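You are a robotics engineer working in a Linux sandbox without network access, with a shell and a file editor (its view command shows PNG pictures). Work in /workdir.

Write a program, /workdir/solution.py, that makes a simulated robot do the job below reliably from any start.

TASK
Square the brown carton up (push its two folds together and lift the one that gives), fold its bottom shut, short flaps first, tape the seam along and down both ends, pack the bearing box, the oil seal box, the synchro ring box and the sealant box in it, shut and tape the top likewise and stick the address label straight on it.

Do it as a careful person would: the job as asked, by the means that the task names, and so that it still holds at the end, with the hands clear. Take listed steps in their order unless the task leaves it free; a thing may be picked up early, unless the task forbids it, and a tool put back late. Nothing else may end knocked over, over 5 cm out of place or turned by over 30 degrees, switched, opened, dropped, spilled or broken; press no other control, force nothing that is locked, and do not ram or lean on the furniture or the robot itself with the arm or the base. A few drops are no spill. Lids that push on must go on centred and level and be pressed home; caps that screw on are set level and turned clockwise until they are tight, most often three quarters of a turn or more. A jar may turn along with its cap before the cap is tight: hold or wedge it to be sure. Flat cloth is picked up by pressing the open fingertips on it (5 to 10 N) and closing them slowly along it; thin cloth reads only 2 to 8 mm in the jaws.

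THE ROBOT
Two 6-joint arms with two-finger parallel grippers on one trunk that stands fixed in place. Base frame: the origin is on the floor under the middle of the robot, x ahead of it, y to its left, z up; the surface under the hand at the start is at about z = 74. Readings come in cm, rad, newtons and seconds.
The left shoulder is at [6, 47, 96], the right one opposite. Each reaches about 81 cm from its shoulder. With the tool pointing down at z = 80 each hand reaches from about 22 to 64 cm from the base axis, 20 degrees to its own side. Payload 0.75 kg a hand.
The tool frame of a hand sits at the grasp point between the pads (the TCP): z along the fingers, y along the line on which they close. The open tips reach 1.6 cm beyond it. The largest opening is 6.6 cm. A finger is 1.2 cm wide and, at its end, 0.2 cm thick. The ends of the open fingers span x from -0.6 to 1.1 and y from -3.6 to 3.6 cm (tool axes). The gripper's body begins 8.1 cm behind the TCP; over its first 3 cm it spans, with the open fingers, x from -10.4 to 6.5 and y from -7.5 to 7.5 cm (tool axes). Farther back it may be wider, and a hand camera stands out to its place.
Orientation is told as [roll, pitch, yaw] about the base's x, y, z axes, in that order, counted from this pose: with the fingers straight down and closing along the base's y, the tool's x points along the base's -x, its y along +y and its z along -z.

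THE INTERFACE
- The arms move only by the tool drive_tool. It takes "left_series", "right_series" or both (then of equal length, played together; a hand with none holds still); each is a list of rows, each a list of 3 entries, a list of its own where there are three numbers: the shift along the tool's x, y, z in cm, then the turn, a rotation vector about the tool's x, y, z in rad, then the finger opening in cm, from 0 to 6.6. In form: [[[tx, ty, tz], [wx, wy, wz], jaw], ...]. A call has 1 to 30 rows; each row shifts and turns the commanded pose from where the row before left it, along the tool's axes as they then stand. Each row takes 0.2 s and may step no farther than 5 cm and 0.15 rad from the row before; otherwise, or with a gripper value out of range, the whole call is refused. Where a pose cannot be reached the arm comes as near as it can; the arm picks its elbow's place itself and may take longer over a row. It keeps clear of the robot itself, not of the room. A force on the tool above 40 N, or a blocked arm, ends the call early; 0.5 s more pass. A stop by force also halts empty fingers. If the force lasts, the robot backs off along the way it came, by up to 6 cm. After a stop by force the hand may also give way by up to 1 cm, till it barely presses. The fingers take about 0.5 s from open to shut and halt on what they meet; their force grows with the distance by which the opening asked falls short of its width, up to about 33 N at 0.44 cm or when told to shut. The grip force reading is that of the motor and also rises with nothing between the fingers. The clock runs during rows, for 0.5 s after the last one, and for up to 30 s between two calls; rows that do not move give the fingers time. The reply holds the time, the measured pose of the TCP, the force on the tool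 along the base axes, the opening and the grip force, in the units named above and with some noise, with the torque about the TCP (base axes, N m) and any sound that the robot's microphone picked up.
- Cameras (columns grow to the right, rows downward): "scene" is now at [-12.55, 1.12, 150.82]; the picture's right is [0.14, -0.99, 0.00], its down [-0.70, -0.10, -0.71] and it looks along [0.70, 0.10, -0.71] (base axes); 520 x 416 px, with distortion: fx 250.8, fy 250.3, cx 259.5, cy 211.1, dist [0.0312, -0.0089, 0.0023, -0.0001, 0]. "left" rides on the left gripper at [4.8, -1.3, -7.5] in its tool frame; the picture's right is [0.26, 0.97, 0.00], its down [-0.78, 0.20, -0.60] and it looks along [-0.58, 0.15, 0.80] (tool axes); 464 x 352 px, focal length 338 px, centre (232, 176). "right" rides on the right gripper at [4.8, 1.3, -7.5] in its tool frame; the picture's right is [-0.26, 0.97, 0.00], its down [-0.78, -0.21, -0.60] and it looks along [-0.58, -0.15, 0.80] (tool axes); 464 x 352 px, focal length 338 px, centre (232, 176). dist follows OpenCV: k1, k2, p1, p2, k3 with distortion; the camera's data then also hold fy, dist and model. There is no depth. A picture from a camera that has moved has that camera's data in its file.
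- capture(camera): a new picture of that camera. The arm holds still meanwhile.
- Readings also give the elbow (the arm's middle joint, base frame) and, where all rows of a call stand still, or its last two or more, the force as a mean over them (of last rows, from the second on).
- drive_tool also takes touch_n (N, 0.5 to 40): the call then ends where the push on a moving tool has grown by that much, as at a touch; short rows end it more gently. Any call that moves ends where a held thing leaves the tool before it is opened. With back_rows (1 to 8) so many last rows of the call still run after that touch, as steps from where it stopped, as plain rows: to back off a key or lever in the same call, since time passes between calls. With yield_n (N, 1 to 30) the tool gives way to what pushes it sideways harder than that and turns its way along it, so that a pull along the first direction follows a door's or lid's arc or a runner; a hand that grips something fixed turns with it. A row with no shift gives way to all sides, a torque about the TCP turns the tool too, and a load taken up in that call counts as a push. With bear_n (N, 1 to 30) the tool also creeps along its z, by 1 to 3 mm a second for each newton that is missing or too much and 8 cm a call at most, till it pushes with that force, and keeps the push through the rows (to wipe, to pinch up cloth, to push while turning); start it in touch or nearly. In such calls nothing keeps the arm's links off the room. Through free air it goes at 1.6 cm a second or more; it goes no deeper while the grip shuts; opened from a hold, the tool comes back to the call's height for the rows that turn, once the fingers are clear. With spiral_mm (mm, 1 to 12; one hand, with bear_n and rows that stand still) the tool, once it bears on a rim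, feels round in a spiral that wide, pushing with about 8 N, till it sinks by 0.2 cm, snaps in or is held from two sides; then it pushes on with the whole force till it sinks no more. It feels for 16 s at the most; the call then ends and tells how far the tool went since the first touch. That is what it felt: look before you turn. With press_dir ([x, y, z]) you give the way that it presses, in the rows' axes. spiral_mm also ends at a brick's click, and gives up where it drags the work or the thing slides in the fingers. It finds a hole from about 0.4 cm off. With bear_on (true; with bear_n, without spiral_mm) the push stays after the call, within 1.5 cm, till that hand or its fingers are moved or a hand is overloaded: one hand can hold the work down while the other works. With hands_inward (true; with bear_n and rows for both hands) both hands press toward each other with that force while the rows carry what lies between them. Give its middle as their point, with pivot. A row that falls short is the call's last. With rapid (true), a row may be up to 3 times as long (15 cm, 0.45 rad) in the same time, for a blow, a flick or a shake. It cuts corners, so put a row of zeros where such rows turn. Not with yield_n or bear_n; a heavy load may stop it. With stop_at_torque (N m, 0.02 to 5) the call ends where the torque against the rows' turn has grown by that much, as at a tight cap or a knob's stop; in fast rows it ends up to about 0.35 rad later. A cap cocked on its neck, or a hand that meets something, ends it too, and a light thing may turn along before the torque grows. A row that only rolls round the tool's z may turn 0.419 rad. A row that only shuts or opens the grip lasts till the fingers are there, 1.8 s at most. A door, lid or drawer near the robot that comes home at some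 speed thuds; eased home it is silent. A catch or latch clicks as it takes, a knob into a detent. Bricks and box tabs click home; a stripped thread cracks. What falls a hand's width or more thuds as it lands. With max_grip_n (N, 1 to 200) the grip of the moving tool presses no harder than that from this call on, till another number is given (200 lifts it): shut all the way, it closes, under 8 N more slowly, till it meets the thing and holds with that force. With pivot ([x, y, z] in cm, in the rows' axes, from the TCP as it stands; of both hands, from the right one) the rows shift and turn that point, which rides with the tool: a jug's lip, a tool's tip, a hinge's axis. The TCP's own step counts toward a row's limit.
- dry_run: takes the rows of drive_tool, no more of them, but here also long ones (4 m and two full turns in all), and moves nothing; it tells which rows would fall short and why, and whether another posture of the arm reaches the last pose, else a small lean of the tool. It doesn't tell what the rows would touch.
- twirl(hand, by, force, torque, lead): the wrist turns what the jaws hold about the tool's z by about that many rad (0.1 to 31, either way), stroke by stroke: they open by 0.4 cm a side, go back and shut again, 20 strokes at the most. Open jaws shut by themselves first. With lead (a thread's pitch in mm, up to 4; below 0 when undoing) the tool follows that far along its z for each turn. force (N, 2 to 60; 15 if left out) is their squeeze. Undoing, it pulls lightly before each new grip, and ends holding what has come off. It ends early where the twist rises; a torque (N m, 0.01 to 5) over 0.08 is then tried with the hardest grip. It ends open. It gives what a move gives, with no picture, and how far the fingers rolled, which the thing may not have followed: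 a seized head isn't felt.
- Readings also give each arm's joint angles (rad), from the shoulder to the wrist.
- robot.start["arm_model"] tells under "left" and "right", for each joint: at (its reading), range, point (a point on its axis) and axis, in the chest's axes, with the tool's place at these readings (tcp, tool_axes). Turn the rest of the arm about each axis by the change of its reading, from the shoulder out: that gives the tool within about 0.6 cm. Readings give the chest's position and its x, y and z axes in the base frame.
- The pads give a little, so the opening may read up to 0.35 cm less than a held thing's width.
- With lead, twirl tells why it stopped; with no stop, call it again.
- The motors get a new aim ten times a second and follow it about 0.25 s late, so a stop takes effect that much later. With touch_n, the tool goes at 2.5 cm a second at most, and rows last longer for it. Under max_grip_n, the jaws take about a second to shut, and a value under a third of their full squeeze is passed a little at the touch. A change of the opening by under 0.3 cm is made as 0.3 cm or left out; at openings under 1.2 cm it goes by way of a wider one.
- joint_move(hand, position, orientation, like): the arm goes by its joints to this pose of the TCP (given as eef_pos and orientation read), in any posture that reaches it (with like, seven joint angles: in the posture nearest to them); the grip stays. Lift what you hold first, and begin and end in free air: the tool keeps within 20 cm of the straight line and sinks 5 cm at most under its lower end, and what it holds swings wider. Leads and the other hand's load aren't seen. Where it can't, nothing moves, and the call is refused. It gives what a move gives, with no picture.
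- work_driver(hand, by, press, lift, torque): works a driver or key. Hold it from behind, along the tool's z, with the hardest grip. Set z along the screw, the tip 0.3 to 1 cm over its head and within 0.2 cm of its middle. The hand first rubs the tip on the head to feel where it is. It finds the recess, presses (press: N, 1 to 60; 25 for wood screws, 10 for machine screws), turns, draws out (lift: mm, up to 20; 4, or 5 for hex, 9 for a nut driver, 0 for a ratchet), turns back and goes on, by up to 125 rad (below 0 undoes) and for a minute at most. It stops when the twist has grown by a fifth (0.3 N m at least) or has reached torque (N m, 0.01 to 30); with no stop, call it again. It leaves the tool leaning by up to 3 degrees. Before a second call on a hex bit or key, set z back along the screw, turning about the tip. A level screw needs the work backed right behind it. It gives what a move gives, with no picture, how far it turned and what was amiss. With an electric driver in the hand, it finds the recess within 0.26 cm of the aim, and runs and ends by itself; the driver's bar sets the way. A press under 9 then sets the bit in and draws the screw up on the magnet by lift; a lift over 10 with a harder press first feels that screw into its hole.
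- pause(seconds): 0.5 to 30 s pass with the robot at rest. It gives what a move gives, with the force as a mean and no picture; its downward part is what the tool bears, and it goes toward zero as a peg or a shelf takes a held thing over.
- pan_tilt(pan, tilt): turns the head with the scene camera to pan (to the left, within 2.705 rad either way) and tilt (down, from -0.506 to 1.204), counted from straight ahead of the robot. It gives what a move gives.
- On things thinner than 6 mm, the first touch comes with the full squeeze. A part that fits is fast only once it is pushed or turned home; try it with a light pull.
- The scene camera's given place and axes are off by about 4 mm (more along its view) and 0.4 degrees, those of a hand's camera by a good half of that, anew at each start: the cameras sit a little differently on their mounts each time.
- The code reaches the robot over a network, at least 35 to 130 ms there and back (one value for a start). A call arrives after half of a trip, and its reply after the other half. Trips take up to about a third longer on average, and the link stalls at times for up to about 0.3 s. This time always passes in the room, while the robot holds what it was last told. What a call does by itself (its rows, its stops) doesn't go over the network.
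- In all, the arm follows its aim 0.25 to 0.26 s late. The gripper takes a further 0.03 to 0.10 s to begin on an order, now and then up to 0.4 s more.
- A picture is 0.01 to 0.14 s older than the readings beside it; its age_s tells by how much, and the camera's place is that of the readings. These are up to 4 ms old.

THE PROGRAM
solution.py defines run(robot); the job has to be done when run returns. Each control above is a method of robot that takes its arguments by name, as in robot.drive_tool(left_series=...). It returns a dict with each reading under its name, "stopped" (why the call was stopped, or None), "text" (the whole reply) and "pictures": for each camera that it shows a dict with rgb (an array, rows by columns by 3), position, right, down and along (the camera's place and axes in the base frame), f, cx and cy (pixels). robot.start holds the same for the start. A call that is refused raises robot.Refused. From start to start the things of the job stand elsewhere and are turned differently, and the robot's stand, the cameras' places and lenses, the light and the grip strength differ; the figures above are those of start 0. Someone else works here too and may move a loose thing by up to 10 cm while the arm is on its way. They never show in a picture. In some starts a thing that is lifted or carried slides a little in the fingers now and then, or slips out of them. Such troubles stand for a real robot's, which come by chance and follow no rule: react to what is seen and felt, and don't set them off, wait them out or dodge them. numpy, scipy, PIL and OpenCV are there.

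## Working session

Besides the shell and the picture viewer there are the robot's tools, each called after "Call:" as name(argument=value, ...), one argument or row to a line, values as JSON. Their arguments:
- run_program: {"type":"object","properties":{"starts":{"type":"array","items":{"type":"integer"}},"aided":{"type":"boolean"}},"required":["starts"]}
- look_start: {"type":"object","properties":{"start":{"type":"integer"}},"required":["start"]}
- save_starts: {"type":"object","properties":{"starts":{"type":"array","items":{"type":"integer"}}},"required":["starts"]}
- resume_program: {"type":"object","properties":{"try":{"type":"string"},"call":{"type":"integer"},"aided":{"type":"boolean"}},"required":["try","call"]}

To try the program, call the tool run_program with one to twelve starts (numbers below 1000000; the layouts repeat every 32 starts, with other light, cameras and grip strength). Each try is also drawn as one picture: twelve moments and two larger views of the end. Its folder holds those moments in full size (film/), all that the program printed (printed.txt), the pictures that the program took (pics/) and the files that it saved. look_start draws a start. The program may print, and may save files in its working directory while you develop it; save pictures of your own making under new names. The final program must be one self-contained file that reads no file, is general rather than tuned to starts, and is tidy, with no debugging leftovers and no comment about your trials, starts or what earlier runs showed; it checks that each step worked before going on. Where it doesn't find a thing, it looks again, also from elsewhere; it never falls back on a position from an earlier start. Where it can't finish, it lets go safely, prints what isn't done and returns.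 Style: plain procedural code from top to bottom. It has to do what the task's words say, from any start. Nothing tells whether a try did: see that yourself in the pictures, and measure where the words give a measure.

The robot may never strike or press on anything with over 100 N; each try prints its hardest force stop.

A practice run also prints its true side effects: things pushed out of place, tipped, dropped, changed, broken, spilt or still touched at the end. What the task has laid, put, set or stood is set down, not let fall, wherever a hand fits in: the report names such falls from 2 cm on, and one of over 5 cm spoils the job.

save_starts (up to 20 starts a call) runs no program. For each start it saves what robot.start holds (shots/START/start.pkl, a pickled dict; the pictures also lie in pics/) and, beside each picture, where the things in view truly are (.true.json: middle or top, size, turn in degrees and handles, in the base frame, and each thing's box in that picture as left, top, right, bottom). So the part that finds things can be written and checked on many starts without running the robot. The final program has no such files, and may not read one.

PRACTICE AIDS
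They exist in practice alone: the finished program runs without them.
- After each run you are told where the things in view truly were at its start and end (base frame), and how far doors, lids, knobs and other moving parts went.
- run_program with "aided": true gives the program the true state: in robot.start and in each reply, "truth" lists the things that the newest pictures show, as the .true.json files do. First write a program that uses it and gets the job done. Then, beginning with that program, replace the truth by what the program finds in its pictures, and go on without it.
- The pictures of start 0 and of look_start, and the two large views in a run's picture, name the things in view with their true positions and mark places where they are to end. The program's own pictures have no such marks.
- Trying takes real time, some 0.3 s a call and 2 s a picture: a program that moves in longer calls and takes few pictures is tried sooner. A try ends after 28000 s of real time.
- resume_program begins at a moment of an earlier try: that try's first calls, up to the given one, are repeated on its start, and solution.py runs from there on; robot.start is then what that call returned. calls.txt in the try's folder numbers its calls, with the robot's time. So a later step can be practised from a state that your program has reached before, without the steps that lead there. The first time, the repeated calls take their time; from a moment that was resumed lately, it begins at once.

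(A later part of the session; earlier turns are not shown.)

```bash
cd /workdir; ls dev runs | head -100
```

```text
dev:
base0.py
calls.py
cam.py
core.py
dbg.py
fitk.py
layouts.py
mk.sh
mont.py
plans.py
plot.py
stiff.py
util.py
x1.py

runs:
003_start0
004_start0
005_start15
006_start15
007_start15
008_start15
009_start15
010_start8
011_start15
012_start8
013_start8
014_start8
015_start8
016_start15
017_start15
018_start15
019_start15
020_start15
021_start15
022_start15
023_start15
024_start15
025_start15
026_start15
027_start15
028_start15
029_start15
030_start15
031_start15
032_start15
033_start15
034_start15
035_start15
036_start15
037_start15
038_start15
039_start15
040_start15
041_start15
042_start15
043_start15
044_start15
045_start15
046_start15
047_start15
048_start15
049_start15
050_start15
051_start15
052_start15
053_start15
054_start15
055_start15
056_start15
057_start15
058_start15
059_start15
060_start15
061_start15
062_start15
063_start15
064_start15
```

```bash
cd /workdir; cat dev/core.py; cat dev/dbg.py; cat dev/x1.py; cat dev/mk.sh
```

```text
import numpy as np
import cv2
from scipy.spatial.transform import Rotation as Rot

TABLE = 74.0
UP = np.array([0.0, 0.0, 1.0])
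TIP = 1.6
DOWN_POSE = np.diag([-1.0, 1.0, -1.0])
HANDS = ('left', 'right')
SHOULDER = {'left': np.array([6.0, 47.0, 96.0]), 'right': np.array([6.0, -47.0, 96.0])}
UPPER, FORE, HAND, ELBOW_KINK = 30.59, 30.0, 20.0, 0.196

state = {}


def vec(*a):
    return np.array(a, float)


def unit(v):
    return np.asarray(v, float) / np.linalg.norm(v)


def turn(axis, angle):
    return Rot.from_rotvec(unit(axis) * angle).as_matrix()


def rotvec(R):
    return Rot.from_matrix(R).as_rotvec()


def heading(a):
    return vec(np.cos(a), np.sin(a), 0.0)


def wrap(a, period=2 * np.pi):
    return (a + period / 2) % period - period / 2


def frame(z, y):
    z = unit(z)
    y = unit(y - z * (np.asarray(y) @ z))
    return np.stack([np.cross(y, z), y, z], 1)


def joints_for(hand, p, R, flip=False):
    w = np.asarray(p) - HAND * R[:, 2] - SHOULDER[hand]
    d = np.linalg.norm(w)
    c = (d * d - UPPER ** 2 - FORE ** 2) / (2 * UPPER * FORE)
    bend = np.arccos(np.clip(c, -1, 1))
    a1 = np.arctan2(w[1], w[0])
    lean = np.arctan2(np.hypot(w[0], w[1]), w[2]) - np.arctan2(FORE * np.sin(bend), UPPER + FORE * np.cos(bend))
    F = turn(UP, a1) @ turn([0, 1, 0], lean + bend)
    M = F.T @ R
    q6 = np.arccos(np.clip(M[2, 2], -1, 1))
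    q5, q7 = np.arctan2(M[1, 2], M[0, 2]), np.arctan2(M[2, 1], -M[2, 0])
    if flip:
        q5, q6, q7 = wrap(q5 + np.pi), -q6, wrap(q7 + np.pi)
    return vec(a1, lean - ELBOW_KINK, bend + ELBOW_KINK, q5, q6, q7, d)


def slack(hand, p, R, flip=False):
    q = joints_for(hand, p, R, flip)
    return min((59.6 - q[6]) / 10, 1.2 - q[1], 3.0 - abs(q[3]), 2.15 - q[4], q[4] + 1.8, 3.0 - abs(q[5]))


def note(reply):
    state['reply'] = reply
    return reply


def measured(hand):
    r = state['reply']
    return np.array(r[hand + '_eef_pos'], float), Rot.from_euler('xyz', r[hand + '_orientation']).as_matrix() @ DOWN_POSE


def force(hand):
    r = state['reply']
    return np.array(r.get(hand + '_mean force', r[hand + '_contact_force']), float)


def gap(hand):
    return state['reply'][hand + '_finger_gap']


def begin(robot):
    state['robot'] = robot
    note(robot.start)
    state['aim'] = {h: measured(h) for h in HANDS}
    state['jaw'] = {h: gap(h) for h in HANDS}


def drive(poses, **options):
    count = max(len(v) for v in poses.values())
    reply = None
    for first in range(0, count, 30):
        series = {}
        for h, path in poses.items():
            p, R = state['aim'][h]
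            rows = []
            for i in range(first, min(count, first + 30)):
                p1, R1, jaw = path[min(i, len(path) - 1)]
                jaw = state['jaw'][h] if jaw is None else float(np.clip(jaw, 0, 6.6))
                rows.append([(R.T @ (p1 - p)).tolist(), rotvec(R.T @ R1).tolist(), jaw])
                p, R, state['jaw'][h] = p1, R1, jaw
            series[h + '_series'] = rows
            state['aim'][h] = (p, R)
        reply = note(state['robot'].drive_tool(**series, **options))
        if 'out of reach' in reply['text']:
            print('OUT OF REACH', [l for l in reply['text'].split('\n') if 'out of reach' in l])
        if reply['stopped']:
            state['aim'] = {h: measured(h) for h in HANDS}
            break
    return reply['stopped']


def line(a, b, n):
    w = rotvec(a[1].T @ b[1])
    return [(a[0] + (b[0] - a[0]) * k / n, a[1] @ Rot.from_rotvec(w * k / n).as_matrix(), b[2]) for k in range(1, n + 1)]


def move(speed=15.0, spin=0.65, **args):
    goals = {h: args.pop(h) for h in HANDS if h in args}
    goals = {h: [g] if isinstance(g, tuple) else g for h, g in goals.items()}
    last = {h: state['aim'][h] for h in goals}
    poses = {h: [] for h in goals}
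    for i in range(max(len(g) for g in goals.values())):
        to = {}
        for h, g in goals.items():
            g = g[min(i, len(g) - 1)]
            to[h] = (last[h][0] if g[0] is None else np.asarray(g[0], float),
                     last[h][1] if len(g) < 2 or g[1] is None else g[1], g[2] if len(g) > 2 else None)
        n = max(max(np.linalg.norm(to[h][0] - last[h][0]) / (0.2 * speed),
                    np.linalg.norm(rotvec(last[h][1].T @ to[h][1])) / (0.2 * spin)) for h in goals)
        for h in goals:
            poses[h] += line(last[h], to[h], max(1, int(np.ceil(n - 1e-6))))
        last = to
    return drive(poses, **args)


def jaws(hand, opening, rows=3, **options):
    return drive({hand: [state['aim'][hand] + (opening,)] * rows}, **options)


def tip_pose(point, R):
    return np.asarray(point, float) - TIP * R[:, 2], R


def tip(hand):
    p, R = measured(hand)
    return p + TIP * R[:, 2]


def look(camera):
    reply = state['robot'].capture(camera=camera)
    state['seen'] = reply
    return reply['pictures'][camera]

def pose_for(hand, q):
    lean = q[1] + ELBOW_KINK
    S = turn(UP, q[0])
    F = S @ turn([0, 1, 0], q[1] + q[2])
    R = F @ turn(UP, q[3]) @ turn([0, 1, 0], q[4]) @ turn(UP, q[5])
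    return SHOULDER[hand] + UPPER * S @ vec(np.sin(lean), 0, np.cos(lean)) + FORE * F[:, 2] + HAND * R[:, 2], R


def joints(hand):
    q = np.array(state['reply'][hand + '_joint angles'])
    sign = -1 if hand == 'left' else 1
    return vec(sign * q[0], q[1], q[3], sign * q[4], q[5], sign * q[6])


def swing(hand, p, R, flip=False):
    q = joints_for(hand, p, R, flip)
    sign = -1 if hand == 'left' else 1
    note(state['robot'].joint_move(hand=hand, position=np.asarray(p, float).tolist(),
                                   orientation=Rot.from_matrix(R @ DOWN_POSE).as_euler('xyz').tolist(),
                                   like=[sign * q[0], q[1], 0.0, q[2], sign * q[3], q[4], sign * q[5]]))
    state['aim'][hand] = (np.asarray(p, float), R)
    return state['reply']['stopped']


np.set_printoptions(precision=2, suppress=True, linewidth=190)
import pickle, copy, glob, os
DBG = {'n': 0, 'log': {}, 'calls': []}
class Proxy:
    def __init__(s, r): s.r = r; s.start = r.start; s.Refused = r.Refused
    def __getattr__(s, name):
        f = getattr(s.r, name)
        def g(**k):
            if name == 'capture': mark()
            out = f(**k); DBG['n'] += 1
            if name == 'capture': mark()
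            DBG['calls'].append((DBG['n'], name, copy.deepcopy(state.get('aim')), {a: b for a, b in k.items() if 'series' not in a}, {a: b for a, b in out.items() if a != 'pictures'}))
            return out
        return g
def snap(force=False):
    pass
def mark(tag=''):
    DBG['log'][DBG['n']] = copy.deepcopy({k: v for k, v in state.items() if k not in ('robot', 'seen')})
    if tag: print('MARK', tag, 'call', DBG['n'])
def rep(tag, *hands):
    r = state['reply']; mark()
    for h in hands or HANDS:
        p, R = measured(h); a, Ra = state['aim'][h]
        print('#%d %s %s tip' % (DBG['n'], tag, h[0]), tip(h).round(1), 'err', (p - a).round(1), np.degrees(rotvec(R @ Ra.T)).round(0), 'F', force(h).round(0), 'gap', gap(h), 'q', np.array(r[h + '_joint angles'])[[3,4,5,6]].round(1), (r['stopped'] or '')[:100])
def truth(cam='scene'):
    look(cam)
    return {t['name'].replace('brown carton ', ''): t for t in state['seen'].get('truth', [])}
def show(tag='', cam='scene'):
    T = truth(cam); mark()
    print('#%d' % DBG['n'], tag, 'TRUTH', ' '.join('%s=%.0f' % (k.replace(' bottom flap','B').replace(' top flap','T').replace(' wall','W'), t['now']) for k, t in sorted(T.items()) if 'now' in t and (abs(t['now']) > 0.5)), [(T[k].get('top', T[k].get('centre')), T[k].get('yaw'), T[k].get('tilt')) for k in ('inside', 'brown carton', 'red tape gun') if k in T])
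    return T
def tilted(hand, az, tilt, roll=0.0):
    z = -UP * np.cos(tilt) + heading(az) * np.sin(tilt)
    return frame(z, heading(az + np.pi / 2)) @ turn(UP, roll)
def dev_begin(robot, frm=None, call=None, real=None):
    begin(Proxy(robot))
    if frm is not None:
        d = glob.glob('/workdir/runs/%03d_*' % frm)[0]
        log = pickle.load(open(d + '/log.pkl', 'rb'))['log']
        state.update(log[call]); DBG["n"] = real or call
        DBG['log'] = {k: v for k, v in log.items() if k <= call}
        if 'left_eef_pos' in robot.start: note(robot.start)
def dev_end():
    mark(); pickle.dump(DBG, open('log.pkl', 'wb'))
def run(robot):
    dev_begin(robot, *FROM)
    try: main(state["robot"])
    finally: dev_end()
FROM = ()
def settle(hand, p, R, rounds=2, tol=0.25):
    for _ in range(rounds):
        m, Rm = measured(hand)
        if np.linalg.norm(m - p) < tol: break
        a, Ra = state['aim'][hand]
        move(**{hand: (a + (p - m), Ra)}, speed=5)
def touch(hand, d, dist, n=5):
    a, Ra = state['aim'][hand]
    s = move(**{hand: (a + unit(d) * dist, Ra)}, speed=2.5, touch_n=n)
    return s
def nudge(hand, d, speed=4, **k):
    a, Ra = state['aim'][hand]
    return move(**{hand: (a + np.asarray(d, float), Ra)}, speed=speed, **k)
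def flat_carton(T):
    t = T['inside']; a = np.radians(t['yaw']); u = heading(a); v = heading(a + np.pi / 2)
    c = vec(t['top'][0], t['top'][1], 74) + 4.5 * v
    return a, u, v, c - 11 * u
def true_carton(T):
    """origin A (fold, mid wall, inner face), axes u (A->B), v (toward top), n (front->back), wall angle"""
    th = None
    for k in ('left wall', 'right wall'):
        if k in T: th = np.radians(T[k]['now'])
    if 'back wall' in T: th = np.radians(180 - T['back wall']['now'])
    if th is None: th = np.pi / 2
    X, Y, Z = np.eye(3); e = vec(np.cos(th), 0, np.sin(th)); ne = vec(-np.sin(th), 0, np.cos(th))
    mid = {'front': (11 * X - .175 * Z, -X, 5.05), 'right': (22 * X + 7.5 * e - .175 * ne, -e, 4.68), 'back': (11 * X + 15 * e + .175 * Z, X, 5.05), 'left': (7.5 * e + .175 * ne, e, 4.68)}
    m, w = [], []
    for n, (c, ax, d) in mid.items():
        for end, sg in (('bottom', -1), ('top', 1)):
            t = T.get('%s %s flap' % (n, end))
            if t: m += [c + sg * d * Y, c + sg * d * Y - sg * 6 * ax]; w += [vec(*t['pivot']), vec(*t['pivot']) + 6 * vec(*t['axis'])]
        t = T.get(n + ' wall')
        if t: m += [c, c - 6 * Y]; w += [vec(*t['centre']), vec(*t['centre']) + 6 * vec(*t['axis'])]
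    m, w = np.array(m), np.array(w)
    R = Rot.align_vectors(w - w.mean(0), m - m.mean(0))[0].as_matrix()
    o = w.mean(0) - R @ m.mean(0)
    res = np.abs(m @ R.T + o - w).max()
    if res > 0.4: print('carton fit', res)
    return o, R, th
def flat_carton(T):
    o, R, th = true_carton(T)
    a = np.arctan2(R[1, 0], R[0, 0])
    return a, heading(a), heading(a + np.pi / 2), vec(o[0], o[1], 74)
def true_gun(T):
    t = T['red tape gun']; G = turn(UP, np.radians(t['yaw']))
    return vec(*t['centre']) + G @ vec(14.15, -5.05, 0), G
def gun_tool(p, G): return (p + G @ state['grip'][0], G @ state['grip'][1])
def gun_in_hand(T):
    t = T['red tape gun']; p, R = measured('right')
    return (R.T @ (vec(*t['centre']) - p)).round(1), (R.T @ (vec(*t['handles'][0]) - p)).round(1), t['tilt']
def gun_R(t, psi):
    X = -np.cos(psi) * UP + np.sin(psi) * t; Y = -np.sin(psi) * UP - np.cos(psi) * t
    return np.stack([X, Y, np.cross(X, Y)], 1)
def roller():
    p, R = measured('right'); G = R @ state['grip'][1].T
    return p - G @ state['grip'][0]
def take_gun(T):
    p, G = true_gun(T); g = gun_tool(p, G)
    move(right=[(g[0] + 14 * UP, g[1], 5.0), (g[0] + 5 * UP, g[1])]); settle('right', g[0] + 5 * UP, g[1])
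    nudge('right', -5.2 * UP); rep('at handle', 'right'); look('right')
    jaws('right', 0, 5); rep('grip', 'right')
    return p, G
def true_grip(T):
    c, h, _ = gun_in_hand(T); Y = vec(0, 1, 0)
    X = unit((c - h) * vec(1, 0, 1)); G = np.stack([X, Y, np.cross(X, Y)], 1)
    o = c + G @ vec(14.15, -5.05, 0)
    state['grip'] = (G.T @ -o, G.T); print('grip', state['grip'][0], 'tau', np.degrees(np.arcsin(X[2])).round())
def true_roller(T):
    t = T['red tape gun']; p, R = measured('right'); Gm = R @ state['grip'][1].T
    d = vec(*t['centre']) - vec(*t['handles'][0])
    G = Rot.align_vectors([d, Gm[:, 1]], [vec(9.3, 1.75, 0), vec(0, 1, 0)], weights=[1, 10])[0].as_matrix()
    return (vec(*t['centre']) + G @ vec(14.15, -5.05, 0)).round(1)
def clamp_pose(hand, c, u, d, cone, half):
    s = 1 if hand == 'left' else -1
    z = s * u * np.cos(cone) - d * np.sin(cone)
    x = -unit(d - z * (d @ z))
    return tip_pose(c - s * half * u, np.stack([x, np.cross(z, x), z], 1))
def true_box(T):
    o, R, th = true_carton(T)
    c = o + R @ vec(11 + 7.5 * np.cos(th), 0, 7.5 * np.sin(th))
    print('box c', c.round(1), 'u', R[:, 0].round(2), 'v', R[:, 1].round(2), 'th', np.degrees(th).round())
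    return c, R, th
def brief(tag=''):
    T = truth(); mark(); o, R, th = true_carton(T); c = o + R @ vec(11 + 7.5 * np.cos(th), 0, 7.5 * np.sin(th))
    print('#%d' % DBG['n'], tag, 'c', c.round(1), 'yaw %.0f' % np.degrees(np.arctan2(R[1, 0], R[0, 0])), 'v', R[:, 1].round(2), 'th %.0f' % np.degrees(th), ' '.join('%s=%.0f' % (k.replace(' bottom flap','B').replace(' top flap','T'), t['now']) for k, t in sorted(T.items()) if 'flap' in k and abs(t['now']) > 1.5), [k for k in T if 'tape' in k and 'gun' not in k] or '')
    return T, c, R
def flapP(c, f):
    n=np.cross(UP,f); az=np.arctan2(f[1],f[0]); top=c+5.05*UP
    RR=tilted('right',az+np.pi/2,1.1); RL=tilted('left',az-np.pi/2,1.1)
    def P(s,al,pre,x,lead=2.2,r=7.5):
        Rr=RL if s>0 else RR
        al=np.radians(al); e=top+x*f+s*n*(7.5-r*np.sin(al)+.35*np.cos(al))+UP*(r*np.cos(al)+.35*np.sin(al)-pre)
        return tip_pose(e+lead*(Rr[:,2]-.3*Rr[:,0])-.6*Rr[:,0],Rr)
    return P
def nominal_grip(tau=19):
    X=vec(-np.cos(np.radians(tau)),0,np.sin(np.radians(tau))); Y=vec(0,1,0); G=np.stack([X,Y,np.cross(X,Y)],1)
    state['grip']=(vec(-18.7,3.25,-0.65),G.T)
def gun_st(tag, top):
    rep(tag,'right'); T,c,R=brief(); r=state['reply']
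    print('   roller',roller()-top, true_roller(T)-top if 'red tape gun' in T else '', gun_in_hand(T) if 'red tape gun' in T else '', r['right_moment'], [l for l in r['text'].split('\n') if 'sound' in l], [k for k in T if 'tape' in k and 'gun' not in k])
def servo(hand, poses, gain=0.8, limit=5.0, speed=4, log=None):
    """follow poses, feeding the measured miss back"""
    off = state.setdefault('off', {}).setdefault(hand, [np.zeros(3), np.zeros(3)])
    for p, R in poses:
        s = move(**{hand: (p + off[0], Rot.from_rotvec(off[1]).as_matrix() @ R)}, speed=speed, spin=0.4)
        m, Rm = measured(hand)
        off[0] = np.clip(off[0] + gain * (p - m), -limit, limit); off[1] = np.clip(off[1] + gain * rotvec(R @ Rm.T), -.15, .15)
        if log: log(p - m, off)
        if s: return s
def tape_st(tag):
    c,f=state['box']; top=c+5.4*UP; n=np.cross(UP,f)
    T=truth(); r=state['reply']; B=np.stack([f,n,UP]); o,R,th=true_carton(T); cc=o+R@vec(11,0,7.5)
    print('#%d'%DBG['n'],tag,'nom',(B@(roller()-top)).round(1),'true',(B@(true_roller(T)-top)).round(1) if 'red tape gun' in T else '','off',state['off']['right'][0].round(1),'F',force('right').round(),'gap',gap('right'),'box',(cc-c).round(1),[round(T[k]['now']) for k in ('front bottom flap','back bottom flap') if k in T],[l for l in r['text'].split('\n') if 'sound' in l] or '',(r['stopped'] or '')[:40]); mark()
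    return T
def th(tag):
    T=truth(); o,R,t=true_carton(T); w=[T[k]['now'] for k in ('left wall','right wall') if k in T]
    print('#%d'%DBG['n'],tag,'th',w[:1],{k[:5]:T[k]['now'] for k in T if 'bottom flap' in k and abs(T[k]['now'])>.9},'A',o.round(1),'pitch %.0f roll %.0f yaw %.0f'%(np.degrees(np.arcsin(R[2,0])),np.degrees(np.arcsin(R[2,1])),np.degrees(np.arctan2(R[1,0],R[0,0]))),'L',tip('left').round(1),force('left').round(),'R',tip('right').round(1),force('right').round(),gap('right'),(state['reply']['stopped'] or '')[:30]); mark()
    return T,np.degrees(t)
#!/bin/bash
# mk.sh parts... < body   -> solution.py
cd /workdir; { for f in "$@"; do cat dev/$f.py; done; cat; } > solution.py; python3 -m py_compile solution.py && rm -rf __pycache__
```

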